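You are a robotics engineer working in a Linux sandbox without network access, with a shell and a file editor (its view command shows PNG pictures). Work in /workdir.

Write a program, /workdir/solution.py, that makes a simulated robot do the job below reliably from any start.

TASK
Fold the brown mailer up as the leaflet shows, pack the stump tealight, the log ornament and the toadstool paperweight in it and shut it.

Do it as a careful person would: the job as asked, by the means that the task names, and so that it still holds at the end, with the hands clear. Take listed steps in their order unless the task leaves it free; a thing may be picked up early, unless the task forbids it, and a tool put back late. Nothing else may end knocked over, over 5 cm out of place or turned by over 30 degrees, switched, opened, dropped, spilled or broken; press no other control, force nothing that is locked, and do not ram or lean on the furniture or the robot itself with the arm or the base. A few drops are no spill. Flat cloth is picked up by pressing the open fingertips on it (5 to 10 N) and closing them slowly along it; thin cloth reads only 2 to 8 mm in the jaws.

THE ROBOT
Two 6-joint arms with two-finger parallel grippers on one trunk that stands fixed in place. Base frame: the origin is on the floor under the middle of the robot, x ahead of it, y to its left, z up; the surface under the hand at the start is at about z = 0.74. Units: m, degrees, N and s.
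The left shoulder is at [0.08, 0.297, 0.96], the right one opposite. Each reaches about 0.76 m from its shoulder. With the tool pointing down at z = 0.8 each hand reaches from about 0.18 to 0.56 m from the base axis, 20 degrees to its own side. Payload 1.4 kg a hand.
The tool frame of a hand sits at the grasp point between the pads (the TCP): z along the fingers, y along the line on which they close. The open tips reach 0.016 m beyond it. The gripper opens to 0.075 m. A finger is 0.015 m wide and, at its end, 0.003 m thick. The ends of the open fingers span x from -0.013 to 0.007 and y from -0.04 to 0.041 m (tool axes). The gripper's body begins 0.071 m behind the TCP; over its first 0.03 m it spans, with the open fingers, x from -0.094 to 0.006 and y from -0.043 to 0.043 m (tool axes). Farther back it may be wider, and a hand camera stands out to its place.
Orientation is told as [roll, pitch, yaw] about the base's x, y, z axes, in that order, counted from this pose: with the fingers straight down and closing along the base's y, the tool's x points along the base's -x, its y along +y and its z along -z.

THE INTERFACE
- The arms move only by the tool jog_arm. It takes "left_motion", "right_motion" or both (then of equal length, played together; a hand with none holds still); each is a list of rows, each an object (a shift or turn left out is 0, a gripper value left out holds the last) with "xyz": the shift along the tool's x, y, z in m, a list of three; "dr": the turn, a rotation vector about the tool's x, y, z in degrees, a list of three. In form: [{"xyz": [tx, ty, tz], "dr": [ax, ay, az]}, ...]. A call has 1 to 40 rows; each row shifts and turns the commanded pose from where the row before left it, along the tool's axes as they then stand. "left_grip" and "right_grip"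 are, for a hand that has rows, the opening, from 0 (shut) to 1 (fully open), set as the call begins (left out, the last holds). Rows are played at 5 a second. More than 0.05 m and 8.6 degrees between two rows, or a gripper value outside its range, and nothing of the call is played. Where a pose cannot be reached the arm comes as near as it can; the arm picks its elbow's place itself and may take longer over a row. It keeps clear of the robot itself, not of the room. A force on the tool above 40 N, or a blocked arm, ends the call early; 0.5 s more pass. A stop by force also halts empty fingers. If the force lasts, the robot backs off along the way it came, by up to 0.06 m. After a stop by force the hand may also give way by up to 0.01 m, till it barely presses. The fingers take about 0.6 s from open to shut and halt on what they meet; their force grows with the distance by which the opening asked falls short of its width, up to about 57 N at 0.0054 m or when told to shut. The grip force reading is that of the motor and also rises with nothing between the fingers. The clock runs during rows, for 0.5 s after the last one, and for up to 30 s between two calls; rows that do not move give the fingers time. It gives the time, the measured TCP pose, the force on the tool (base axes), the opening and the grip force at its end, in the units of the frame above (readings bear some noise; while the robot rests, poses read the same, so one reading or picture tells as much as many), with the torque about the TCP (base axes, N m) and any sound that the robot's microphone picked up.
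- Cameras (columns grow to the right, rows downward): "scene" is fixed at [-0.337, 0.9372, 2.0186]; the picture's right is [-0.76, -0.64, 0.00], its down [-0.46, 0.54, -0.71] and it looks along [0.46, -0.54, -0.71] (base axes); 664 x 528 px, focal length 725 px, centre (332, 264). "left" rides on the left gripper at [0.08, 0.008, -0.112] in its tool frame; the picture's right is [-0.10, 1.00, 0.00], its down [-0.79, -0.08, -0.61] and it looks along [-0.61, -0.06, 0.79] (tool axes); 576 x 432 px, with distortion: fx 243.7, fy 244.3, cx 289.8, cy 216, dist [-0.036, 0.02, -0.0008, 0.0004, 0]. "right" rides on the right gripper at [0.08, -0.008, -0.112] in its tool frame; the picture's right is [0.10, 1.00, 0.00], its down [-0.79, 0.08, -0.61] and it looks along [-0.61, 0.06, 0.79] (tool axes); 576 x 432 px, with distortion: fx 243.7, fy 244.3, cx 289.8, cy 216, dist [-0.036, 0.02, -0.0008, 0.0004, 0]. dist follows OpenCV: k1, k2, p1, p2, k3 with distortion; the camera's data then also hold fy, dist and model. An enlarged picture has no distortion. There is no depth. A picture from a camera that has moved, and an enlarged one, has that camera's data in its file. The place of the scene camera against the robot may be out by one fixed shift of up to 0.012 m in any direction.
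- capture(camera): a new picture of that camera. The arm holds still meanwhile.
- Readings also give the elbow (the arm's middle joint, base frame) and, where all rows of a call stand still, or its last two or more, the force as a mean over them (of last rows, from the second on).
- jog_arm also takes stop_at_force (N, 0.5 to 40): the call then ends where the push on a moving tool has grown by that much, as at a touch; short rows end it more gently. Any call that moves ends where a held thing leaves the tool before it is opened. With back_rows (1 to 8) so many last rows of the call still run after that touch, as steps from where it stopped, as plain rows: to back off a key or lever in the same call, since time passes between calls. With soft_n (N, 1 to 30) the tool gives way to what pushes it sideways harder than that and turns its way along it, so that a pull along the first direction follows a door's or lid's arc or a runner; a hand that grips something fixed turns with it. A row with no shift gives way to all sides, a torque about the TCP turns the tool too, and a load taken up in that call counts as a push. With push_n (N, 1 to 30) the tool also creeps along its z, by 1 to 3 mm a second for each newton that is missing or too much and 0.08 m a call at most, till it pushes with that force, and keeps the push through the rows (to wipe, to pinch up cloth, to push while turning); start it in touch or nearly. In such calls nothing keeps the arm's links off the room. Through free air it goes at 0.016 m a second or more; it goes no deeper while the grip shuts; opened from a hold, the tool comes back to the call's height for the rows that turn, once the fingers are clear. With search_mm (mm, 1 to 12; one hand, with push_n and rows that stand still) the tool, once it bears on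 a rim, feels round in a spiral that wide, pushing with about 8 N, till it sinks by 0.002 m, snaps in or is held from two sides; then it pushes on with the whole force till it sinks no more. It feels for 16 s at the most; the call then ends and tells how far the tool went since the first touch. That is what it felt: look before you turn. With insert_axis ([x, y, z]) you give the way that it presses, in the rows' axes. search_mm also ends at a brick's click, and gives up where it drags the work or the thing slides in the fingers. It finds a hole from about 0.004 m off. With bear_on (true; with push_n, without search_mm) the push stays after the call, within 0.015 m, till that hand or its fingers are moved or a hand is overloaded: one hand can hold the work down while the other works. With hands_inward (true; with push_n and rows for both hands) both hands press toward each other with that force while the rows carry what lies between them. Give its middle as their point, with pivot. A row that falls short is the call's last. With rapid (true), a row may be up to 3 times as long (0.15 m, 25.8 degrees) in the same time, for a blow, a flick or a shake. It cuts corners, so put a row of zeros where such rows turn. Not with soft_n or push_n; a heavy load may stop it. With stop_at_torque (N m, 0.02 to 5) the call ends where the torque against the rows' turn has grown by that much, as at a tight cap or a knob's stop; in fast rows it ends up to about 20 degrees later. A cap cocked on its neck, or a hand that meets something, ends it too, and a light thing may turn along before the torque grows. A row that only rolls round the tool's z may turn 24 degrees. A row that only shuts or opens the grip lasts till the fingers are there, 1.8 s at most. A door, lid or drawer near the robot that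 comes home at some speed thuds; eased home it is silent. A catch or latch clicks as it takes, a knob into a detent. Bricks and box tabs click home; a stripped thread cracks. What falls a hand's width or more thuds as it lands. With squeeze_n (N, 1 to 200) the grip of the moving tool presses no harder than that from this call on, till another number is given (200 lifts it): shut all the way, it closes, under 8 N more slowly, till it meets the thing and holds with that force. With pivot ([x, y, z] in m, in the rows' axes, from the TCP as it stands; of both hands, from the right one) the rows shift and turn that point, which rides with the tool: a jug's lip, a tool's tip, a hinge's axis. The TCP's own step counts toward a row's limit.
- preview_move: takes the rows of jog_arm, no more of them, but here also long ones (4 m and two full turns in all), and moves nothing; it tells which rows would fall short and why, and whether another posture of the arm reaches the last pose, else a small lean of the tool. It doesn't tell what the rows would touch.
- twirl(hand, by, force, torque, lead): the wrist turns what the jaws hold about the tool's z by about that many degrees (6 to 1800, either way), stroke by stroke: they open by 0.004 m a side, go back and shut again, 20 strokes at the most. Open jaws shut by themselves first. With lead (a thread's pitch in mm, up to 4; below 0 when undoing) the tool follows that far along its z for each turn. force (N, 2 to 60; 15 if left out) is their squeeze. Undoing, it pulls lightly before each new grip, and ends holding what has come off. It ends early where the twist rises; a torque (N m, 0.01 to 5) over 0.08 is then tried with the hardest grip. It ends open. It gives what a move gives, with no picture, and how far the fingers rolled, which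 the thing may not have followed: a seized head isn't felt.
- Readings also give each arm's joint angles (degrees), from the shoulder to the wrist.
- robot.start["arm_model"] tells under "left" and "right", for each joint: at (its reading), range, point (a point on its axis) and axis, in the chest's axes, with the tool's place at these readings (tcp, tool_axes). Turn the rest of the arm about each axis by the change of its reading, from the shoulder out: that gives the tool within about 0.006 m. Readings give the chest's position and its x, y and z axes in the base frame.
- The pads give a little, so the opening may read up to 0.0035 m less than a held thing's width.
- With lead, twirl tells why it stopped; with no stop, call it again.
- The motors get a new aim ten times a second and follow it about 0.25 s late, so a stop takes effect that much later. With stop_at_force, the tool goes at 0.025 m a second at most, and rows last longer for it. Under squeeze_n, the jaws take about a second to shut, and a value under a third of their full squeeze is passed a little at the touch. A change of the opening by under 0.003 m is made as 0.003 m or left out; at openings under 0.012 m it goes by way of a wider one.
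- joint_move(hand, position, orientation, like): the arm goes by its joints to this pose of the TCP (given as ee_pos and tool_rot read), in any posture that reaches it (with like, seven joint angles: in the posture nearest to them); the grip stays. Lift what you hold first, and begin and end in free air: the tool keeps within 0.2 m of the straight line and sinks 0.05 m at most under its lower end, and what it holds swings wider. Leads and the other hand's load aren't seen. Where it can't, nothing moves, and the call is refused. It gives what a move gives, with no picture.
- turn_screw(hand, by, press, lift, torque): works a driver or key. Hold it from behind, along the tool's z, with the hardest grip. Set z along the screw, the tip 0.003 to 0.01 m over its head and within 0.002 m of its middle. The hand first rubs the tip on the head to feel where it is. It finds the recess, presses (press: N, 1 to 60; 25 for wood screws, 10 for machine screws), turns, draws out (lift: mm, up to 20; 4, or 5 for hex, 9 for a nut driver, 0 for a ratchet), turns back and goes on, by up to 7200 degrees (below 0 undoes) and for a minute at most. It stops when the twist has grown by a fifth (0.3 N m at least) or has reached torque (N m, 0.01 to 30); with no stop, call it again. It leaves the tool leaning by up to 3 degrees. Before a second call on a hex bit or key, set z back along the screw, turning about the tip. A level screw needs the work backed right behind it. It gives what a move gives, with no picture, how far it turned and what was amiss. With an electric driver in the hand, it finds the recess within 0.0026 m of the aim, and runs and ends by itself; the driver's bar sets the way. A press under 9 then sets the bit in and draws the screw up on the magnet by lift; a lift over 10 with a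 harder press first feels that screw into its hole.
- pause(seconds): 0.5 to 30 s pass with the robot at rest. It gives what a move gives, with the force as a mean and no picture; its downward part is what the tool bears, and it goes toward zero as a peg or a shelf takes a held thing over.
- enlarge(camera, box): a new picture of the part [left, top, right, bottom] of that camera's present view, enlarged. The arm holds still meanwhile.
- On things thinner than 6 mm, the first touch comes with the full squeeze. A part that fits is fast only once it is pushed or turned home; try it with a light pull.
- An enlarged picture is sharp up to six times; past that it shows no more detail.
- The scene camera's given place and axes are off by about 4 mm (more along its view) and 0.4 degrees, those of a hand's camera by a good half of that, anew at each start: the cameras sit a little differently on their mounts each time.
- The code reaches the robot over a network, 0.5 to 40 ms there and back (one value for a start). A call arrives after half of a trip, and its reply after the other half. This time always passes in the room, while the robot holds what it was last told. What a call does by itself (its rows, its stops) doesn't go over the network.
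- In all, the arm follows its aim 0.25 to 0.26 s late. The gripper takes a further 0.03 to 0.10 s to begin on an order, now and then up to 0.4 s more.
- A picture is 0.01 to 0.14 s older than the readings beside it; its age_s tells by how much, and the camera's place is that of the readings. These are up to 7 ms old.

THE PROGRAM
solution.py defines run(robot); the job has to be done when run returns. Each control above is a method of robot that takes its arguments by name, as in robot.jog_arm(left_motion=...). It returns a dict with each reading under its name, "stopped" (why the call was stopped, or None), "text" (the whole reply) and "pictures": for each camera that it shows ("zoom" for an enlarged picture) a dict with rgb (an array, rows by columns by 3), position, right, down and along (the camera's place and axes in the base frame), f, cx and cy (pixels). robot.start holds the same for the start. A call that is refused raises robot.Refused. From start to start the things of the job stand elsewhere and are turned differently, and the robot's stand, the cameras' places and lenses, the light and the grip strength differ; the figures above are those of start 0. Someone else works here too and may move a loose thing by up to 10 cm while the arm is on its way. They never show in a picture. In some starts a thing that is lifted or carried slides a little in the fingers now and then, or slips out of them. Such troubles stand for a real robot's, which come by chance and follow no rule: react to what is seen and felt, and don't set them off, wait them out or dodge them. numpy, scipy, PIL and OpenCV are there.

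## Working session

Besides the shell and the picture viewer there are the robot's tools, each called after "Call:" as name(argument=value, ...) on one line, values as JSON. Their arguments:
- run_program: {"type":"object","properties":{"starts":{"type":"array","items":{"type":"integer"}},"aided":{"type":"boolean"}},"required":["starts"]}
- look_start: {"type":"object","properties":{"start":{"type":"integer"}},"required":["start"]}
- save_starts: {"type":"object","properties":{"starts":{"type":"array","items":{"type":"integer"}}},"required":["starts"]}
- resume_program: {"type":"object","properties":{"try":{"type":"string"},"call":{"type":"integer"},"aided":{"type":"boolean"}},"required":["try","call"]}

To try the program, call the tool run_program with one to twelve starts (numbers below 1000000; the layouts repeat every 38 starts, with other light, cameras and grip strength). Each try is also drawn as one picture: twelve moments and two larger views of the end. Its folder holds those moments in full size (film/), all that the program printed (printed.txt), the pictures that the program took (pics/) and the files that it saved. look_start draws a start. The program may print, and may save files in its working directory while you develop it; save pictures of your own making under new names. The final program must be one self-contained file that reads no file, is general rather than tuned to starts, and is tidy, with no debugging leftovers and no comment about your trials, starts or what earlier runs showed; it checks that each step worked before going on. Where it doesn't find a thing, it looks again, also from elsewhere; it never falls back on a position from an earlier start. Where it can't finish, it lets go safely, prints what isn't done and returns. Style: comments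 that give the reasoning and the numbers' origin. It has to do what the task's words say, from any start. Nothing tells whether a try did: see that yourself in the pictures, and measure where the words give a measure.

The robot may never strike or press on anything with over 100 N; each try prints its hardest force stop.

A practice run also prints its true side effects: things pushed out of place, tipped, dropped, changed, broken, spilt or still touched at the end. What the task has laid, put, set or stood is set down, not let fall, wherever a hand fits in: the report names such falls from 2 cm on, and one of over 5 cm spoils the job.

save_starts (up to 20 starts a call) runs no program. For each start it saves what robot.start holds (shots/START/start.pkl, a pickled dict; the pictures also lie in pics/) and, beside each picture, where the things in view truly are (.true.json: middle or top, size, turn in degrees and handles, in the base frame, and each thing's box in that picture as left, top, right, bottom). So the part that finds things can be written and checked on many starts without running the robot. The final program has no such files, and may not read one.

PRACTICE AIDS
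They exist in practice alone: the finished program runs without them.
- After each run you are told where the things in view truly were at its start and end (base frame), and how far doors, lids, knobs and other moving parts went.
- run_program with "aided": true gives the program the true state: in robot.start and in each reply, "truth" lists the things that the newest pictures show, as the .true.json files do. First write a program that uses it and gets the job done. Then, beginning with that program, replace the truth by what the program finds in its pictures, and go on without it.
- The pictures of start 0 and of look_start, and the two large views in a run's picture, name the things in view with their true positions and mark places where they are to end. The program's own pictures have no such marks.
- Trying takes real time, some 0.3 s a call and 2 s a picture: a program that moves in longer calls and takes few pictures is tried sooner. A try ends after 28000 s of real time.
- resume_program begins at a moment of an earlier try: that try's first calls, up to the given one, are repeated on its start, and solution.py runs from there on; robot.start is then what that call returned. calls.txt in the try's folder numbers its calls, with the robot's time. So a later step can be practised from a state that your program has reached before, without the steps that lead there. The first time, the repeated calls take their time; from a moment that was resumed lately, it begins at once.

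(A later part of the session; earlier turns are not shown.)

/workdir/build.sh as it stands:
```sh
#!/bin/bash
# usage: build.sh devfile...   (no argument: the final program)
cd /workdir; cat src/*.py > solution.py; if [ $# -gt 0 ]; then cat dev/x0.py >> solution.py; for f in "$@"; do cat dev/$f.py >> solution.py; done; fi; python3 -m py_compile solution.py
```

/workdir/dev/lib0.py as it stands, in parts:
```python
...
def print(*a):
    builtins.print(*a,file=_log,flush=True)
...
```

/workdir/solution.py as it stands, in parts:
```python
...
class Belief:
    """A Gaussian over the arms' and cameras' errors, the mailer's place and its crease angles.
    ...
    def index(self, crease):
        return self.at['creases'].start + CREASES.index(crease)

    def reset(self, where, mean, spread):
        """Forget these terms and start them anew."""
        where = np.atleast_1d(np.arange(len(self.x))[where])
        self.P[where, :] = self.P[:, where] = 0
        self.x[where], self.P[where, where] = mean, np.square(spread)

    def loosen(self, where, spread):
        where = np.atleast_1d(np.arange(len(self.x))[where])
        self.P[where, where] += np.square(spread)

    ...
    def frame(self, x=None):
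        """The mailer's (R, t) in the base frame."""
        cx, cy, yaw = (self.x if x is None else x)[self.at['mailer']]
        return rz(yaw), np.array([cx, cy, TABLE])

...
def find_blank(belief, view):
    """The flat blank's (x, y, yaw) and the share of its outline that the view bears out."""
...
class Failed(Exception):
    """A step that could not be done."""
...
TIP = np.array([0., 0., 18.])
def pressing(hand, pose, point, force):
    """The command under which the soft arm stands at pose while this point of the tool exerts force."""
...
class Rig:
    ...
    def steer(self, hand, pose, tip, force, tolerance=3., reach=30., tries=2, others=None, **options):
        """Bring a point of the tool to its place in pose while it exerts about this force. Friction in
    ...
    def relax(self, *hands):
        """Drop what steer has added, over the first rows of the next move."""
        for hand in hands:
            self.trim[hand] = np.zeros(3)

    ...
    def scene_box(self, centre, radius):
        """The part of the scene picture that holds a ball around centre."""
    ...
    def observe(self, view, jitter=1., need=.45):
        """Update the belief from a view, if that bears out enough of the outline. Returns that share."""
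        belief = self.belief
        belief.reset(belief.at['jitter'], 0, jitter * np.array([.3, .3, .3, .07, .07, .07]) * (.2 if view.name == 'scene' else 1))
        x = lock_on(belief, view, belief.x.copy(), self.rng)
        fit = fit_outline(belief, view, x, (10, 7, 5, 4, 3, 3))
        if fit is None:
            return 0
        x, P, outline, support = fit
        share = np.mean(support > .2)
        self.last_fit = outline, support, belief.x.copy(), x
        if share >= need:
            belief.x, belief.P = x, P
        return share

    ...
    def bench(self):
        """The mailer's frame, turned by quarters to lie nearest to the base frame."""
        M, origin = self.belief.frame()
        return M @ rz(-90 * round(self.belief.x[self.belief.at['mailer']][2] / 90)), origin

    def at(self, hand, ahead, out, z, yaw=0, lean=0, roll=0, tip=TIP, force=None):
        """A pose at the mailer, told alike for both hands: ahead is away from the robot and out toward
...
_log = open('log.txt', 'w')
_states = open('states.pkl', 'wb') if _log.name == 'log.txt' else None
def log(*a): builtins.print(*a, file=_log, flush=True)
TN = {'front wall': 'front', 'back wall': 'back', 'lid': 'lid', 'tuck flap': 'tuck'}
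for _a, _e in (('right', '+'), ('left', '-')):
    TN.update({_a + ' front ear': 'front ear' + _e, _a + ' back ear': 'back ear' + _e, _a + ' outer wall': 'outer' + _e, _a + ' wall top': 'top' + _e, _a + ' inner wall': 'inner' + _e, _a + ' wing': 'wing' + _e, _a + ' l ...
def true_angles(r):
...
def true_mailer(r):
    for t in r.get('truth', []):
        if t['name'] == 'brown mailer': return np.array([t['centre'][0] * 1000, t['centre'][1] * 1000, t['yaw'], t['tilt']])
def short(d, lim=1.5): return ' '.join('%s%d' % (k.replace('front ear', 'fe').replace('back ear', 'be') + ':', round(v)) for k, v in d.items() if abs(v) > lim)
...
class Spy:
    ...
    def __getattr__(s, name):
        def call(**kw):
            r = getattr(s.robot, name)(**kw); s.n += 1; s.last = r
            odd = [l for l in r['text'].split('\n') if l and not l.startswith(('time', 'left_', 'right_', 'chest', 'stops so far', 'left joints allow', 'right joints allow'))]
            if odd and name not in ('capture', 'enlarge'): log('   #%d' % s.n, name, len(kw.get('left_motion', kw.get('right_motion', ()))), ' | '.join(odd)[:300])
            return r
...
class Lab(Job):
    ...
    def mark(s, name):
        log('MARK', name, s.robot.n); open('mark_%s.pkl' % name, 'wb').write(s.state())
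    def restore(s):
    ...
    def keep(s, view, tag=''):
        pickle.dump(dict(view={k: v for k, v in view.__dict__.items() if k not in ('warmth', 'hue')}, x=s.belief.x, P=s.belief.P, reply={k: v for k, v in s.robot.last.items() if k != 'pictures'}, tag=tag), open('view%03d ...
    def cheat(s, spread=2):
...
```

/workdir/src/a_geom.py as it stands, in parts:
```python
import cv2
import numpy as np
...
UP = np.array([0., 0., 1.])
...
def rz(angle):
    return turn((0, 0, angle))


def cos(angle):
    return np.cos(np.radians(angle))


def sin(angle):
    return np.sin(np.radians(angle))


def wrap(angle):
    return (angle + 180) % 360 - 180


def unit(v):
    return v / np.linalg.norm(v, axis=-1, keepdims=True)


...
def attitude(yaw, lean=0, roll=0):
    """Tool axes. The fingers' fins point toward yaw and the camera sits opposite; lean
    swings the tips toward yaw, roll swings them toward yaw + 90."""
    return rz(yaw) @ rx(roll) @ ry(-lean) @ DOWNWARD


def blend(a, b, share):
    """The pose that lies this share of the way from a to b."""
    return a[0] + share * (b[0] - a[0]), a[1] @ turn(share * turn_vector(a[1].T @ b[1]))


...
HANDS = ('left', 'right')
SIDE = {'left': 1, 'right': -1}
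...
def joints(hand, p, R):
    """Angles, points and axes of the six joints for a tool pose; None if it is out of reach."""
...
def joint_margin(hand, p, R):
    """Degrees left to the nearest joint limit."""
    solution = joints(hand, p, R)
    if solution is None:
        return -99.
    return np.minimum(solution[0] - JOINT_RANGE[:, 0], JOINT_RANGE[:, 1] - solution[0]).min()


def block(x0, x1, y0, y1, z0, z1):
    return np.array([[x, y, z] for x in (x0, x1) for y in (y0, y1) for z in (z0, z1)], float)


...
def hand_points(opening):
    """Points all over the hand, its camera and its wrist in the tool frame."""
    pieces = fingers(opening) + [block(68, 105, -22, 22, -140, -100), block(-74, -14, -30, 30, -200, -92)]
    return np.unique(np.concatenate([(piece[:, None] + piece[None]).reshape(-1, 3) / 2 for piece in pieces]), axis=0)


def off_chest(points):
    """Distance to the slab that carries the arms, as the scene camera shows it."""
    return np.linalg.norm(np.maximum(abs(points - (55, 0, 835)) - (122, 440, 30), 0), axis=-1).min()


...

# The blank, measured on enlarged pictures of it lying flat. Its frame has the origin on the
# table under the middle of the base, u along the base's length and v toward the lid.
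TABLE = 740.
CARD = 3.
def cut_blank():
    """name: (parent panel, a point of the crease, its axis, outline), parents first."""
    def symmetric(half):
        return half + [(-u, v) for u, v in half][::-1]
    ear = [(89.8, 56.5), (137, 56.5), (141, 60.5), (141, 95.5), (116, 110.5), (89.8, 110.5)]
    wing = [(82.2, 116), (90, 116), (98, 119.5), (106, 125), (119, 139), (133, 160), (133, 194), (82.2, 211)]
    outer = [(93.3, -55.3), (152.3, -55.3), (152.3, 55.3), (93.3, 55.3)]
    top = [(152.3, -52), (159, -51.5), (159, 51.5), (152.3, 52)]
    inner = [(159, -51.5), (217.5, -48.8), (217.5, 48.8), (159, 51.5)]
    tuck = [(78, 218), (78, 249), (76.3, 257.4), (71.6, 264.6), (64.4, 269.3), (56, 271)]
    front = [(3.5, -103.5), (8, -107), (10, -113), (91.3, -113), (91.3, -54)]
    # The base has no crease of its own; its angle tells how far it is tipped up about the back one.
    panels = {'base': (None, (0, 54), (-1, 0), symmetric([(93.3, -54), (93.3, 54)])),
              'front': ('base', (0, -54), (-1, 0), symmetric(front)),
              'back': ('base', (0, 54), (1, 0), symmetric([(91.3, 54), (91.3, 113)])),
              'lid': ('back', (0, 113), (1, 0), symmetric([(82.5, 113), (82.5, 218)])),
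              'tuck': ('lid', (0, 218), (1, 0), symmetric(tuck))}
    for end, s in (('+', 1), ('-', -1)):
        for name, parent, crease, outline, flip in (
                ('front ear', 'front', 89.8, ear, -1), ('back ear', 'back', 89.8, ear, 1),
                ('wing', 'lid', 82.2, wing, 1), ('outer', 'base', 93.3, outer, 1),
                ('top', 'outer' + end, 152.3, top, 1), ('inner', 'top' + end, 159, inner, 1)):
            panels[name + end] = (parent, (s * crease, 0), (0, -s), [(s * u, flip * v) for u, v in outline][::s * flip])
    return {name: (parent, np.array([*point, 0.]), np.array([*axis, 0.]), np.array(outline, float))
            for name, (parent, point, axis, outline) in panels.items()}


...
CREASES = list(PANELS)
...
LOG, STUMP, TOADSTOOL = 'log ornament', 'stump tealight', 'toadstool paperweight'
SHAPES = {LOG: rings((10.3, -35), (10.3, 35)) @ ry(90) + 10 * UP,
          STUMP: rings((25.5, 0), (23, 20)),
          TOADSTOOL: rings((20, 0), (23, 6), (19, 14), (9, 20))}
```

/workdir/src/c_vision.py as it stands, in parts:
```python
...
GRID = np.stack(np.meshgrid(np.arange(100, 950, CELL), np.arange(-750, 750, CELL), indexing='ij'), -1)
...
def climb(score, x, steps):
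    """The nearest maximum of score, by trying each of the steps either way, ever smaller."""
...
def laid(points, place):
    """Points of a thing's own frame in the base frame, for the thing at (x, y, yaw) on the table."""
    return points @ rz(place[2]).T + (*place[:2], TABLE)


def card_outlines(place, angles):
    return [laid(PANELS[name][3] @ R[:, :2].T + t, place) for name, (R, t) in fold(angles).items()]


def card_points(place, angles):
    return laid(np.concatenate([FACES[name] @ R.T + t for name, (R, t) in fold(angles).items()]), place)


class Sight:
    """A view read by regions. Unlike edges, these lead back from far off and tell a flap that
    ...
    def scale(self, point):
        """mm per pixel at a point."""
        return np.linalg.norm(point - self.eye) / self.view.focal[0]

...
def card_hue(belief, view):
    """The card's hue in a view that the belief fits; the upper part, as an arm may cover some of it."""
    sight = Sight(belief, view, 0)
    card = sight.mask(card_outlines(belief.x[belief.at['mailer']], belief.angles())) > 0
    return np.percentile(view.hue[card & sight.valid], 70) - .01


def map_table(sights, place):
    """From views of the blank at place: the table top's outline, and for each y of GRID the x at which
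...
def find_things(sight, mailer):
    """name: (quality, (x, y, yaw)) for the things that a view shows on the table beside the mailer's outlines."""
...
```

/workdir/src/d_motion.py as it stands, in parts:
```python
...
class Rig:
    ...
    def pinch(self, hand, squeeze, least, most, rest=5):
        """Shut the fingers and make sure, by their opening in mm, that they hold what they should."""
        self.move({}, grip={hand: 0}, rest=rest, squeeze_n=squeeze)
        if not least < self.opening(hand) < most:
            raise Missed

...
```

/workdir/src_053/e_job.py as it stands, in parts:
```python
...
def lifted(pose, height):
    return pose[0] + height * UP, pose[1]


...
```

```bash
cd /workdir && rm src/e_job.py && cat > src/e_watch.py <<'E'


# --------------------------------------------------------------------- looking

# Hand poses as (x, y to the hand's own side, height, inward yaw, lean, inward roll).
# Round the blank, in attitudes like those of the work, to measure the arms' errors:
CALIBRATION = ((-40, 160, 130, 45, 0, 0), (30, 160, 70, 95, 0, -20), (-20, 140, 60, 80, 25, 15),
               (-50, 140, 70, 30, 25, -25), (-40, 90, 70, -15, 10, 25), (10, 130, 60, 5, -5, -5))
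# High over the table's sides. Between them, these show it all to the hands' cameras and the scene camera:
LOOKOUTS = ((300, 400, 210, 20, 0, 0), (380, 340, 240, -25, 20, 0), (420, 270, 240, 25, 35, 0), (330, 290, 230, 70, 10, 0))


class Watcher(Rig):
    """The robot with what it has seen of the table, the mailer and the three things."""

    def __init__(self, robot):
        super().__init__(robot)
        self.hues, self.things = {}, {}
        self.table = self.rear = None

    @property
    def mailer(self):
        return self.belief.x[self.belief.at['mailer']].copy()

    def angle(self, crease):
        return self.belief.x[self.belief.index(crease)]

    def expect(self, angles, spread=6):
        """Tell the belief how a move should have left these creases."""
        for crease, angle in angles.items():
            self.belief.reset(self.belief.index(crease), angle, spread)

    def both_to(self, x, y, z, yaw, lean, roll, origin=(0, 0)):
        self.move({hand: [(np.r_[origin, TABLE] + (x, y * side, z), attitude(-yaw * side, lean, -roll * side))]
                   for hand, side in SIDE.items()}, grip={hand: 0 for hand in HANDS})

    def sight(self, view):
        return Sight(self.belief, view, self.hues[view.name], self.table)

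    def calibrate(self):
        """Find the blank and measure the arms' errors on it."""
        for lookout in LOOKOUTS:
            self.belief = belief = Belief()
            self.both_to(*lookout)
            view = self.look('scene')
            (x, y, yaw), share = find_blank(belief, view)
            if share < .4:
                continue
            belief.reset(belief.at['mailer'], (x, y, wrap(yaw + 90) - 90), [12, 12, 2])
            self.observe(view)
            close = self.look('scene', self.scene_box(self.place((0, 70, 0)), 230))
            self.observe(close)
            hues = {'scene': [card_hue(belief, close)], 'left': [], 'right': []}
            origin = self.place((0, 50, 0))[:2].clip((390, -40), (420, 50))
            for pose in CALIBRATION:
                self.both_to(*pose, origin)
                for hand in HANDS:
                    view = self.look(hand)
                    if self.observe(view) >= .45:
                        hues[hand].append(card_hue(belief, view))
            if all(len(hues[hand]) >= 4 for hand in HANDS):
                self.hues = {camera: np.median(values) for camera, values in hues.items()}
                return
        raise Failed('find the flat mailer')

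    def explore(self):
        """Map the table and find the three things."""
        views = []
        for lookout in LOOKOUTS[::-1]:
            self.both_to(*lookout)
            views += [self.look(camera) for camera in ('scene', *HANDS)]
        self.table, self.rear = map_table([self.sight(view) for view in views], self.mailer)
        self.note_things(views)
        for name in SHAPES:
            if name not in self.things and not self.search(name):
                raise Failed('find the ' + name)

    def note_things(self, views):
        """Take each thing's place from the view that shows it best. Returns the names of those seen."""
        outlines, best = card_outlines(self.mailer, self.belief.angles()), {}
        for view in views:
            for name, (quality, place) in find_things(self.sight(view), outlines).items():
                if quality > best.get(name, 0):
                    best[name], self.things[name] = quality, place
        return list(best)

    def search(self, name):
        """Look for a thing all over the table. False if it is nowhere."""
        for lookout in LOOKOUTS:
            self.both_to(*lookout)
            if name in self.note_things([self.look(camera) for camera in ('scene', *HANDS)]):
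                return True
        return False

    def measure(self, *doubtful, hands=HANDS):
        """Update the mailer's place and creases from the scene camera and these hands' cameras. The
        doubtful creases may stand anyhow; those in a tuple have turned alike. Returns the views."""
        belief = self.belief
        views = [self.look('scene', self.scene_box(self.place((0, 40, 40)), 260))] + [self.look(hand) for hand in hands]
        sights = [self.sight(view) for view in views]
        areas = [sight.scale(self.place((0, 0, 0))) ** 2 for sight in sights]
        terms = np.eye(len(belief.x))
        slides = terms[belief.at['mailer']] * [[1], [1], [.5]]
        groups = [[belief.index(crease) for crease in np.atleast_1d(group)] for group in doubtful]

        def cover(x):
            outlines = card_outlines(x[belief.at['mailer']], belief.angles(x))
            surprise = abs(x - belief.x)[belief.at['creases']].sum()
            return sum(sight.cover(outlines) * area for sight, area in zip(sights, areas)) - 3 * surprise      # mm2

        x = climb(cover, belief.x, slides)
        for group in groups:
            least = -36 if 'ear' in CREASES[group[0] - belief.at['creases'].start] else 0
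            x = max([x] + [np.where(terms[group].any(0), angle, x) for angle in range(least, 109, 9)], key=cover)
        x = climb(cover, x, np.r_[slides, [terms[group].sum(0) for group in groups] or slides[:0]])
        belief.reset(belief.at['mailer'], x[belief.at['mailer']], [4, 4, 1.5])
        for crease, angle in belief.angles().items():
            if abs(angle) > 3:          # a crease that was bent has some 20 degrees of play
                belief.loosen(belief.index(crease), 1.5)
        for group in groups:
            belief.reset(group, x[group], 4)
        for view in views:
            self.observe(view, need=.3)
        return views
E
cat > src/f_porter.py <<'E'


# ------------------------------------------------------------- carrying things

OTHER = {'left': 'right', 'right': 'left'}
GRIP = np.array([-3., 0., 10.])         # the middle of the pads' ends, in the tool frame
WIDTH = {LOG: 21, STUMP: 47, TOADSTOOL: 45}
OPENING = {LOG: 45, STUMP: 75, TOADSTOOL: 72}


def low_pose(spot, R, opening):
    """The hand round a thing at spot (x, y), its lowest corner just clear of the table."""
    drop = -((block(-7, 5, -opening / 2, opening / 2, TIP[2], TIP[2]) - GRIP) @ R[2]).min()
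    return np.r_[spot[:2], TABLE + 1 + drop] - R @ GRIP, R


def slot(name):
    """Where a thing goes in the box and how the hand stands there: (ahead, out, yaw, lean).

    The log lies across the middle and the round ones beside it, 8 mm from it and from the wings.
    The fingers widen toward the hand, so they close along the box on the log, which goes in first,
    and across it on the others. The lean keeps their fins off the lid and the log."""
    return (2, 0, 0, 30) if name == LOG else (1, 44, 90, 18)


class Porter(Watcher):

    def __init__(self, robot):
        super().__init__(robot)
        self.hand_for = {}

    def share_out(self):
        """Each hand gets the round thing nearer to it, the log goes to the hand on its side."""
        right, left = sorted((STUMP, TOADSTOOL), key=lambda name: self.things[name][1])
        self.hand_for = {LOG: 'left' if self.things[LOG][1] > 0 else 'right', left: 'left', right: 'right'}

    def inside_table(self, spot):
        return cv2.pointPolygonTest(self.table[:, :2].astype(np.float32), (float(spot[0]), float(spot[1])), True)

    def rear_at(self, y):
        return np.interp(y, GRID[0, :, 1], self.rear)

    def obstacles(self, handled):
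        """Points on all that a hand must keep off: standing card, the other things, the leaflet, which
        leans back by over 30 degrees, and whatever stands beside the table."""
        card = card_points(self.mailer, self.belief.angles())
        heights = range(0, 170, 20)
        foot = np.c_[self.rear, GRID[0, :, 1], np.full(len(self.rear), TABLE)][::3]
        sides = self.table[abs(self.table[:, 1]) > 480]
        return cKDTree(np.concatenate(
            [card[card[:, 2] > TABLE + 10]] + [laid(SHAPES[name], place) for name, place in self.things.items() if name != handled]
            + [foot[self.inside_table_all(foot)] + (.55 * z, 0, z) for z in heights] + [sides + z * UP for z in heights[3:]]))

    def inside_table_all(self, points):
        return np.array([self.inside_table(point) > 0 for point in points])

    @staticmethod
    def room(hand, poses, points, obstacles=None):
        """The least of what these poses leave to the joints' limits, the chest and the obstacles, less
        a reserve of 5 degrees, 30 mm and 10 mm, and 10 at the most."""
        least = 10
        for p, R in poses:
            least = min(least, joint_margin(hand, p, R) - 5, off_chest(points @ R.T + p) - 30)
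            if obstacles is not None and least > -5:
                least = min(least, obstacles.query(points @ R.T + p, distance_upper_bound=20)[0].min() - 10)
        return least

    def packing(self, name, place, obstacles=None):
        """The best grip from which the thing at place can go to its slot as it is held: (room, tool axes)."""
        hand, (*_, yaw, lean) = self.hand_for[name], slot(name)
        points, options = hand_points(OPENING[name]), []
        for way in (place[2], place[2] + 180) if name == LOG else range(0, 360, 15):
            pose = low_pose(place, attitude(way, lean), OPENING[name])
            room = self.room(hand, (pose, lifted(pose, 70)), points, obstacles)
            options.append((room - abs(wrap(way + yaw * SIDE[hand] / 2)) / 60, room, pose[1]))
        return max(options, key=lambda option: option[0])[1:]

    def parking(self, name, zone):
        """A grip and the nearest spot outside the zone from where the thing can be packed: (tool axes, spot, turn)."""
        hand, place, opening = self.hand_for[name], self.things[name], OPENING[name]
        points, obstacles, grips = hand_points(opening), self.obstacles(name), []
        for way in (place[2], place[2] + 180) if name == LOG else range(0, 360, 20):
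            for lean in (15, 0, 30, -15, 45):
                for roll in (0, -8, 8, -16, 16, -24, 24) if name == LOG else (0,):
                    pose = low_pose(place, attitude(way, lean, roll), opening)
                    room = self.room(hand, (pose, lifted(pose, 70)), points, obstacles)
                    grips.append((room - abs(lean - 15) / 12 - abs(roll) / 3 - abs(wrap(way)) / 90, room, pose))
        grips.sort(key=lambda grip: -grip[0])
        spots = np.array([(x, y * SIDE[hand]) for x in range(280, 560, 20) for y in range(180, 500, 20)], float)
        others = np.array([other[:2] for key, other in self.things.items() if key != name])
        spots = spots[(zone.query(spots)[0] > 68) & (cKDTree(others).query(spots)[0] > 95)]
        spots = [spot for spot in spots if self.inside_table(spot) > 50 and spot[0] < self.rear_at(spot[1]) - 60]
        # Near is good, and so is the middle of the arm's reach.
        spots.sort(key=lambda spot: np.linalg.norm(spot - place[:2]) + np.linalg.norm(spot - (400, 330 * SIDE[hand])))
        for spot in spots:
            for spin in (0, 30, -30, 60, -60, 90, -90):
                if self.packing(name, np.r_[spot, place[2] + spin])[0] < 8:
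                    continue
                for _, room, pose in grips[:10]:
                    end = low_pose(spot, rz(spin) @ pose[1], opening)
                    way = lifted(blend(pose, end, .5), 30), end, lifted(end, 70)
                    if room > -5 and self.room(hand, way, points, obstacles) > 0:
                        return pose[1], spot, spin
        raise Failed('find room for the ' + name)

    def travel(self, hand, pose, **options):
        """Through free air to a pose over the table, turning the way that the wrist allows."""
        start = lifted(self.goal[hand], max(0, TABLE + 110 - self.goal[hand][0][2]))
        end = lifted(pose, max(0, TABLE + 110 - pose[0][2]))
        middle = blend(start, end, .5)
        if joint_margin(hand, *middle) < 5:
            middle = (middle[0] + (380, 300 * SIDE[hand], TABLE + 130)) / 2, attitude(0, 15)
        self.move({hand: [start, middle, end, pose]}, **options)

    def take(self, name, choose_grip):
        """Grip a thing with the tool axes that choose_grip gives for its latest place. It may have been
        moved, so the hand looks again from right above it. Returns the thing's foot in the tool frame."""
        hand = self.hand_for[name]
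        for _ in range(5):
            before = self.things[name]
            self.travel(hand, lifted(low_pose(before, choose_grip(), OPENING[name]), 65), grip={hand: OPENING[name]})
            if name not in self.note_things([self.look(hand)]):
                raise Missed
            if np.linalg.norm(self.things[name][:2] - before[:2]) < 20:
                break
        place = self.things[name]
        R = self.goal[hand][1]
        if name == LOG:
            R = rz(wrap(2 * (place[2] - before[2])) / 2) @ R
        pose = low_pose(place, R, OPENING[name])
        self.steer(hand, lifted(pose, 24), GRIP, (0, 0, 0), 2, reach=8, step=20)
        self.steer(hand, pose, GRIP, (0, 0, 0), 2.5, reach=8, tries=1, step=10)
        self.pinch(hand, 15, WIDTH[name] - 7, WIDTH[name] + 7, rest=7)
        p, R = self.pose(hand)
        return R.T @ (np.r_[place[:2], TABLE] - p) * (1, 0, 1)

    def still_holding(self, name):
        if abs(self.opening(self.hand_for[name]) - WIDTH[name]) > 7:
            raise Missed

    def set_down(self, name, foot, spot, R, opening):
        """Lower the held thing till its foot is at spot, let go and rise."""
        hand, pose = self.hand_for[name], (spot - R @ foot, R)
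        self.steer(hand, lifted(pose, 6), foot, (0, 0, 0), 2, reach=8, step=12)
        self.still_holding(name)
        self.move({hand: [lifted(pose, -1.5)]}, step=4)
        self.move({}, grip={hand: opening}, rest=3)
        self.relax(hand)
        self.move({hand: [lifted(pose, 25), lifted(pose, 85)]}, step=25)

    def park(self, name, zone):
        """Carry a thing out of the zone, just high enough to pass over what is in between."""
        hand, plan = self.hand_for[name], []

        def choose_grip():
            plan[:] = self.parking(name, zone)
            return plan[0]
        foot = self.take(name, choose_grip)
        (_, spot, spin), start, pose = plan, self.things[name], self.goal[hand]
        others = cKDTree([other[:2] for key, other in self.things.items() if key != name])
        height = 12 if others.query(np.linspace(start[:2], spot, 20))[0].min() > 85 else 30
        R = rz(spin) @ pose[1]
        self.move({hand: [lifted(pose, height)]}, step=12)
        self.move({hand: [(np.r_[spot, TABLE + height] - R @ foot, R)]}, step=30)
        self.set_down(name, foot, np.r_[spot, TABLE], R, OPENING[name])
        self.things[name] = np.r_[spot, start[2] + spin]

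    def pack(self, name):
        """Carry a thing round the wing and over the side wall to its slot."""
        hand, (ahead, out, yaw, lean) = self.hand_for[name], slot(name)
        foot = self.take(name, lambda: self.packing(name, self.things[name], self.obstacles(name))[1])
        tip = foot * (1, SIDE[hand], 1)
        pose, beside = self.goal[hand], self.at(hand, -12, 185, 80, yaw, lean, 0, tip)
        way = [lifted(pose, 30), blend(lifted(pose, 30), beside, .5), beside]
        if joint_margin(hand, *way[1]) < 5:
            way[1] = way[1][0], attitude(0, lean)
        self.move({hand: way[:1]}, step=15)
        self.relax(hand)
        self.move({hand: way[1:]}, step=30)
        self.still_holding(name)
        self.move({hand: [self.at(hand, -8, out, 78, yaw, lean, 0, tip)]}, step=25)
        self.steer(hand, self.at(hand, ahead, out, 30, yaw, lean, 0, tip), foot, (0, 0, 0), 2, reach=8, step=15)
        p, R = self.at(hand, ahead, out, CARD, yaw, lean, 0, tip)
        self.set_down(name, foot, p + R @ foot, R, WIDTH[name] + 9)
        del self.things[name]
        self.look(hand)
        self.move({hand: [self.at(hand, -15, out, 100, yaw, lean), self.at(hand, -25, 180, 120, yaw, lean)]})
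E
cat > src/g_fold.py <<'E'


# --------------------------------------------------------------------- folding

PAD = np.array([0, 12.5, 17.5])         # the inner corner of the outer fingertip, with the fingers 25 mm open
HEEL = np.array([4, 0, 16.5])           # the tips' edge on the camera's side
TCP = np.zeros(3)
END = {'left': '-', 'right': '+'}       # the box's end on each hand's side while the lid is at the far side


def toward(angle):
    return np.array([cos(angle), sin(angle)])


def upright(angle):
    """(ahead, up) along a panel that has turned by angle from upright toward the robot."""
    return np.array([-sin(angle), cos(angle)])


class Folder(Porter):
    """The moves of the folding. Each begins and ends with the hands clear of the card.

    A crease springs back to about half of the largest angle that it has been bent to, so every
    one that has to stand by itself is bent nearly flat first."""

    def __init__(self, robot):
        super().__init__(robot)
        self.lid_hand = self.front_hand = self.clamped = None

    def sideways(self):
        return abs(wrap(self.mailer[2] + 90)) > 45

    def over_lid(self, hand):
        """The way in over the standing lid while that is on the hand's side. Only a leaning hand gets this high."""
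        return [self.at(hand, 0, 170, 245, 0, 25, 35), self.at(hand, 30, -10, 245, 0, 35, 20), self.at(hand, 30, -15, 170, 0, 25, 0)]

    def stand_by(self, *hands):
        """Up, then aside, with the cameras on the mailer."""
        origin = np.r_[self.mailer[:2].clip((370, -60), (470, 60)), TABLE]
        out = 250 if self.sideways() or self.angle('back') < 45 else 200
        paths = {}
        for hand in hands or HANDS:
            pose = self.goal[hand]
            paths[hand] = [lifted(pose, max(0, TABLE + 100 - pose[0][2]))]
            if hand == self.lid_hand and self.sideways() and self.angle('back') > 45 and self.spot(hand)[1] < 60:
                paths[hand] = self.over_lid(hand)[::-1]
            R = attitude(-50 * SIDE[hand], 10)
            paths[hand].append((origin + (-40, out * SIDE[hand], 150) - R @ TIP, R))
        self.move(paths)

    def withdraw(self):
        """After a move that went wrong: take the loads off, let go and get clear."""
        self.relax(*HANDS)
        steps = (lambda: self.move({hand: [self.pose(hand)] for hand in HANDS}, step=15, rest=2),
                 lambda: self.move({}, grip={hand: min(75, self.opening(hand) + 20) for hand in HANDS}, rest=3),
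                 lambda: self.move({hand: [lifted(self.goal[hand], 30)] for hand in HANDS}, step=15),
                 self.stand_by)
        for step in steps:
            with suppress(Missed):
                step()

    # ----------------------------------------------------------- moving the card

    def route(self, target):
        """Places (x, y, yaw) from where the mailer is to target, 20 mm or 6 degrees apart, clear of the leaflet."""
        start = self.mailer
        count = int(max(np.linalg.norm(target[:2] - start[:2]) / 20, abs(target[2] - start[2]) / 6)) + 1
        route = np.linspace(start, target, count + 1)
        for place in route[1:-1]:
            points = card_points(place, self.belief.angles())
            place[0] -= max(0, (points[:, 0] + 20 - self.rear_at(points[:, 1])).max())
        return route

    @staticmethod
    def dragging(hand, point, force=np.zeros(3)):
        R = attitude(0, 15, -25 * SIDE[hand])
        return pressing(hand, (point - R @ TIP, R), TIP, force)

    def drag_paths(self, route):
        """For each hand the path of a spot on the card, such that both can follow the route farthest."""
        spots = np.array([(u, v, CARD) for u in (-60, 0, 60) for v in (-85, 0, 85, 165, 240)]
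                         + [(s * u, v, CARD) for s in (1, -1) for u, v in ((122, 0), (188, 0), (112, 82), (112, -82))], float)
        paths = np.stack([laid(spots, place) for place in route], 1)
        # The spots must be over the table, 240 mm out so that the camera clears the chest, and 70 mm
        # apart sideways so that the wrists clear each other.
        room = {hand: np.array([[min(joint_margin(hand, *self.dragging(hand, p)), p[0] - 240, self.inside_table(p) - 20)
                                 for p in path] for path in paths]) for hand in HANDS}
        best = (0, None)
        for i, left in enumerate(paths):
            for j, right in enumerate(paths):
                slack = np.min([room['left'][i], room['right'][j], left[:, 1] - right[:, 1] - 70], 0)
                count = np.argmin(np.r_[slack > 5, False])
                apart = np.linalg.norm(spots[i] - spots[j])
                if count > 1 and apart > 160:
                    score = count + min(slack[:count].min(), 30) / 60 + min(apart, 280) / 600
                    if score > best[0]:
                        best = score, {'left': left[:count], 'right': right[:count]}
        if best[1] is None:
            raise Failed('reach the mailer with both hands')
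        return best[1]

    def slide_blank(self, target):
        """Pressed fingertips grip the card better than the table does, so it follows them."""
        route = self.route(target)
        paths = self.drag_paths(route)

        def both(index, heights, load=0):
            return {hand: [self.dragging(hand, path[index] + z * UP, -load * UP) for z in heights] for hand, path in paths.items()}
        self.move(both(0, (80, 14)), grip={hand: 0 for hand in HANDS})
        self.move(both(0, (2,)), step=6)
        self.move(both(0, (2,), 4), step=6)
        self.move({hand: [self.dragging(hand, p, 4 * (.5 * unit(p - before) - UP)) for before, p in zip(path, path[1:])]
                   for hand, path in paths.items()}, step=20, rest=1)
        self.move(both(-1, (8, 90)))
        self.belief.reset(self.belief.at['mailer'], route[len(paths['left']) - 1], [15, 15, 8])

    def shift_box(self, target):
        """Take the standing front wall between the fingers and move the box by it."""
        hand = self.lid_hand if self.sideways() else 'left' if target[1] + self.mailer[1] > 0 else 'right'
        R, route = attitude(90 - 90 * SIDE[hand], 15), self.route(target)

        def grip(place, v=-54, z=30):
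            return laid(np.array([30 * SIDE[hand], v, z]), place) - rz(place[2]) @ R @ TIP, rz(place[2]) @ R
        above = -54 - 50 * cos(self.angle('front'))
        way = self.over_lid(hand) if self.sideways() else [grip(route[0], above, 130)]
        self.move({hand: way + [grip(route[0], above, 80)]}, grip={hand: 40})
        self.move({hand: [grip(route[0], above), grip(route[0])]}, step=15)
        self.pinch(hand, 30, 1, 5)
        self.move({hand: [grip(place, z=36) for place in route] + [grip(target)]}, step=25, swing=6)
        self.move({}, grip={hand: 30}, rest=2)
        self.belief.reset(self.belief.at['mailer'], target, [8, 8, 3])
        self.move({hand: [grip(target, z=100)]})

    # ---------------------------------------------------- the front and back walls

    def on_arc(self, hand, ahead, crease, angle, radius, roll, tip=TIP, gap=0, along=0, across=0):
        """A pose at a panel that stands at angle on a crease, which runs ahead at out = crease. The tip
        is radius from the crease and gap under the panel; it pushes along the panel and across it."""
        out, z = (crease, CARD / 2) + radius * toward(angle) + gap * toward(angle - 90)
        return self.at(hand, ahead, out, z, 0, 0, roll, tip, (0, *(across * toward(angle + 90) - along * toward(angle))))

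    def catch_edge(self, hand, ahead, edge, push):
        """Press a pad against the cut edge of card that lies flat. No finger gets under it, but the
        pad's friction takes it up."""
        def pad(out, z, inward=0, down=0):
            return self.at(hand, ahead, out, z, 0, 0, 20, PAD, (0, -inward, -down))
        self.move({hand: [pad(edge + 15, 100), pad(edge + 20, 50), pad(edge + 7, 12)]}, grip={hand: 25}, squeeze_n=40)
        self.move({hand: [pad(edge + 7, 1, 0, 2)]}, step=5)
        self.move({hand: [pad(edge, 1, *force) for force in ((3, 4), (6, 4), (push, 3), (push, 1))]}, step=8)

    def start_walls(self, attempt):
        """Bend the back and the front crease enough for a finger to get under the lid and the front wall.

        The front wall is too short to be raised by its edge against its crease. So the base is tipped
        up with it, about the back crease, until the fingers can take the wall by its faces."""
        holder, hand, lane, push = self.lid_hand, self.front_hand, -28, 10 + 2 * attempt      # beside the thumb notch

        def anchor(out, z, force=None):
            return self.at(holder, lane, out, z, 90, 30, force=force)

        def by_edge(angle, radius=165, roll=20, along=0, across=0):
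            return self.on_arc(hand, lane, -54, angle, radius, roll, PAD, 0, along, across)

        def by_faces(crease, angle, radius):
            return self.on_arc(hand, lane, crease, angle, radius, 62, TCP)
        self.move({holder: [anchor(72, 90), anchor(72, 14)]}, grip={holder: 60})
        self.move({holder: [anchor(72, 3), anchor(72, 5, (0, -5, -22))]}, step=7, swing=3)
        self.measure(('base', 'back'), hands=[hand])
        if self.angle('base') < 8:
            self.catch_edge(hand, lane, 112, push)
            self.move({hand: [by_edge(a, along=push, across=min(1.5, a / 6)) for a in (1, 4, 10, 20, 32, 45, 56)]}, step=45)
            self.move({hand: [by_edge(45, along=5), by_edge(35, along=3), by_edge(27), by_edge(27, 190, 30)]}, step=20)
            self.expect({'base': 13, 'back': 13})
            self.measure(('base', 'back'), hands=[hand])
            if self.angle('base') < 7:
                raise Missed
        tilt = self.angle('base') + self.angle('front') * 45 / 153
        self.move({hand: [by_faces(-54, tilt, 205)]}, grip={hand: 40})
        self.move({hand: [by_faces(-54, tilt, 153)]}, step=20)
        self.pinch(hand, 30, 1, 5)
        self.move({holder: [anchor(72, 12), anchor(97, 90)]})
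        self.move({hand: [self.at(hand, lane, *((54, CARD / 2) + 45 * toward(a)), 0, 0, 90 - a, TCP, (0, 0, -4))
                          for a in (30, 40, 52)]}, step=10)
        self.move({hand: [by_faces(54, 28, 45)]}, step=10)
        self.move({}, grip={hand: 25}, rest=2)
        self.move({hand: [by_faces(54, 28, 95)]})
        self.expect({'front': 21, 'base': self.angle('back') / 2})

    def overbend(self, hand, lane, radius, roll):
        """Press a wall on, nearly down to the base, and let it come back. Its ears then bear on the
        side flaps, which is why the force has to grow."""
        for angle, force in ((140, 7), (150, 10), (160, 13), (168, 15)):
            self.move({hand: [self.on_arc(hand, lane, 54, angle, radius, roll, gap=3, across=force)]}, step=10)
        self.move({hand: [self.on_arc(hand, lane, 54, a, 45, 45, gap=3) for a in (145, 125, 105, 85, 70)]}, step=15)

    def back_wall(self, _):
        """Scoop up the lid by its far end, then slide down it to the back wall."""
        holder, hand = self.front_hand, self.lid_hand

        def hold(out, z, roll=54, force=None):
            return self.at(holder, 0, out, z, 0, 0, roll, force=force)
        self.move({holder: [hold(120, 90, 45), hold(32, 70), hold(32, 18)]}, grip={holder: 0})
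        self.move({holder: [hold(32, 3), hold(32, 5, force=(0, -1, -22))]}, step=7, swing=3)
        self.move({hand: [self.at(hand, 0, out, z, 0, 0, 45) for out, z in ((310, 110), (295, 25), (250, 12))]}, grip={hand: 0})
        spiral = ((15, 195), (30, 195), (45, 195), (60, 195), (75, 190), (85, 150), (90, 100), (92, 45))
        self.move({hand: [self.on_arc(hand, 0, 54, a, r, 45, gap=3, across=150 / r) for a, r in spiral]}, step=25)
        self.move({hand: [self.on_arc(hand, 0, 54, a, 42, 45, gap=3, across=4.5) for a in (105, 125)]}, step=12)
        self.overbend(hand, 0, 46, 35)
        self.move({hand: [self.at(hand, 0, 140, 60, 0, 0, 45), self.at(hand, 0, 200, 100, 0, 0, 45)]}, step=25)
        self.expect({'back': 82, 'back ear+': -28, 'back ear-': -28})
        self.expect({'base': 0}, .2)
        self.move({holder: [hold(30, 12, 50), hold(100, 60, 48)]})

    def front_wall(self, _):
        holder, hand, lane = self.lid_hand, self.front_hand, -30

        def hold(out, z, force=None):
            return self.at(holder, 30, out, z, 0, 20, 0, force=force)
        self.move({holder: self.over_lid(holder) + [hold(10, 60), hold(20, 18)],
                   hand: [self.at(hand, lane, 150, 60, 0, 0, 48)]}, grip={holder: 0, hand: 0})
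        self.move({holder: [hold(20, 3), hold(20, 5, (0, -1, -22))]}, step=7, swing=3)
        self.move({hand: [self.at(hand, lane, 125, 10, 0, 0, 48), self.at(hand, lane, 99, 7, 0, 0, 48)]}, step=20)
        arc = ((15, 42), (30, 44), (45, 48), (60, 52), (75, 54), (90, 54), (110, 52), (125, 50))
        self.move({hand: [self.on_arc(hand, lane, 54, a, r, 55, gap=3, across=4.5) for a, r in arc]}, step=12)
        self.overbend(hand, lane, 48, 45)
        self.move({hand: [self.at(hand, 0, 140, 80, 0, 0, 40), self.at(hand, 0, 230, 140, 0, 10, 30)]}, step=25)
        self.expect({'front': 83, 'front ear+': -28, 'front ear-': -28})
        self.move({holder: [hold(18, 20), hold(-10, 80)]})

    # --------------------------------------------------- the ears and the side walls

    @contextmanager
    def base_held(self, hand):
        """Press the shut fingertips on the base, between the walls."""
        def hold(z, force=None):
            return self.at(hand, -8, 40, z, 0, 30, 12, force=force)
        self.move({hand: [self.at(hand, -15, 150, 150, 5, 25, 12), hold(110), hold(18)]}, grip={hand: 0})
        self.move({hand: [hold(4), hold(6, (0, 0, -22))]}, step=12, swing=3)
        yield
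        self.move({hand: [hold(10)]}, step=20)
        self.move({hand: [self.at(hand, -12, 42, 100, 0, 30, 12), self.at(hand, -25, 170, 135, 0, 25, 15)]})

    def ear(self, hand, wall):
        """Sweep an ear round until it nearly lies on its wall."""
        crease, sign = wall + ' ear' + END[hand], 1 if wall == 'back' else -1
        # Yaw, lean and roll along the sweep that keep the fins off the walls.
        attitudes = {'back': ((0, 0, 0, 0, 0), (5, 5, 25, 40, 45), (45, 50, 45, 38, 33)),
                     'front': ((0, 0, -25, -30, -35), (5, 5, 0, -10, -15), (45, 50, 48, 45, 42))}[wall]

        def pose(angle, force=0, radius=40, above=0, lean=0, gap=6):
            # The push also brings the wall more upright for a while.
            stand = min(90, self.angle(wall) + np.interp(angle, (0, 20, 70, 110), (0, 12, 8, 0)))

            def off_wall(out, up, inward):
                return np.array([sign * (up * cos(stand) - inward * sin(stand)), out, up * sin(stand) + inward * cos(stand)])
            push = off_wall(-sin(angle), 0, cos(angle))
            spot = (sign * 54, 89.8, CARD / 2 + above) + off_wall(radius * cos(angle), 17, radius * sin(angle)) - gap * push
            turned = [np.interp(angle, (0, 45, 90, 130, 165), values) for values in attitudes]
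            return self.at(hand, *spot, *np.add(turned, (0, lean, 0)), force=force * push)
        start, gap = min(self.angle(crease), 0), 20 if wall == 'back' else 38
        self.move({hand: [pose(start, 0, 75, 70, 20 * (sign > 0), gap), pose(start, 0, 60, 25, 0, gap), pose(start, 0, 42, 10, 0, gap)]},
                  grip={hand: 0})
        for angles in ((start, 5, 20, 40, 60, 80), (100, 120, 140, 155, 165)):
            self.move({hand: [pose(angle, 2.5) for angle in angles]}, step=12)
        self.move({hand: [pose(angle) for angle in (140, 110, 80, 60)] + [pose(60, 0, 60, 60, 10, 25)]}, step=15)
        self.expect({crease: 86, wall: self.angle(wall) - 8})

    def ears(self, hand, _):
        with self.base_held(OTHER[hand]):
            for wall in ('back', 'front'):          # the other way round, the hand would open the front ear again
                if self.angle(wall + ' ear' + END[hand]) < EAR_IN:
                    self.ear(hand, wall)

    def on_side(self, hand, outer, inner, roll, tip=TIP, force=0, gap=3, radius=40):
        """A pose under the inner wall, with the outer wall at its angle and the inner wall turned on by inner."""
        out, z = ((93.3, CARD / 2) + 59 * toward(outer) + 6.7 * toward(outer + .6 * inner)
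                  + radius * toward(outer + inner) - gap * toward(outer + inner + 90))
        return self.at(hand, 0, out, z, 0, min(30, outer / 2.5), roll, tip, (0, *(force * toward(outer + inner + 90))))

    def side_angles(self, hand):
        """The outer wall's angle, and by how much the inner wall is turned on from it."""
        return self.angle('outer' + END[hand]), self.angle('top' + END[hand]) + self.angle('inner' + END[hand])

    def raise_side(self, hand, attempt):
        """Bend the inner wall up by its edge, get under it and bring the outer wall upright against the ears."""
        end, push = END[hand], 11 + attempt

        def pad(out, z, roll=20, inward=0):
            return self.at(hand, 0, out, z, 0, 0, roll, PAD, (0, -inward, 0))
        with self.base_held(OTHER[hand]):
            if sum(self.side_angles(hand)) < 15:
                self.catch_edge(hand, 0, 216.5, push)
                arc = ((2, 1), (8, 1), (20, 1), (35, .9), (48, .7), (60, .55), (70, .45))
                self.move({hand: [pad(154 + 61 * cos(a), CARD / 2 + 60 * sin(a), 20, share * push) for a, share in arc]}, step=20)
                self.move({hand: [pad(195, 50), pad(225, 55), pad(250, 85, 30)]}, step=20)
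                self.expect({'top' + end: 5, 'inner' + end: 23}, 3)
                self.measure('inner' + end, hands=[hand])
            if sum(self.side_angles(hand)) >= 15:
                self.move({hand: [self.at(hand, 0, out, z, 0, 0, 50) for out, z in ((255, 70), (245, 20), (200, 10))]},
                          grip={hand: 0}, step=20)
                arc = ((0, 25), (15, 35), (30, 38), (45, 38), (60, 38), (75, 38), (92, 38))
                self.move({hand: [self.on_side(hand, outer, inner, 50, force=1.2) for outer, inner in arc]}, step=20)
                self.move({hand: [self.on_side(hand, outer, 25, 50) for outer in (80, 60, 45, 35)]
                           + [self.at(hand, 0, 220, 70, 0, 15, 55), self.at(hand, -20, 225, 140, 0, 15, 30)]}, step=25)
                self.expect({'outer' + end: 38})

    @contextmanager
    def front_clamped(self, hand):
        """Grip the front wall and press the box down by it. This also keeps that wall upright."""
        def grip(z, ahead=-54, out=45):
            return self.at(hand, ahead, out, z, 90, 35, 0)
        above = -54 - 40 * cos(self.angle('front'))
        self.move({hand: [self.at(hand, above, 150, 125, 70, 25, 0), grip(95, above, 60)]}, grip={hand: 40})
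        self.move({hand: [grip(27, above), grip(27)]}, step=25)
        self.pinch(hand, 45, 1, 5)
        self.expect({'front': 90}, 2)
        self.clamped = hand, grip(27)
        self.brace(0, 18)
        yield
        self.brace(0, 0)
        self.move({}, grip={hand: 30}, rest=2)
        self.move({hand: [grip(95, out=60), self.at(hand, -50, 170, 140, 70, 20, 0)]})

    def brace(self, inward, down):
        hand, pose = self.clamped
        self.move({hand: [pressing(hand, pose, TIP, self.bench()[0] @ (0, -SIDE[hand] * inward, -down))]}, step=15, swing=4)

    def straighten_back(self, hand):
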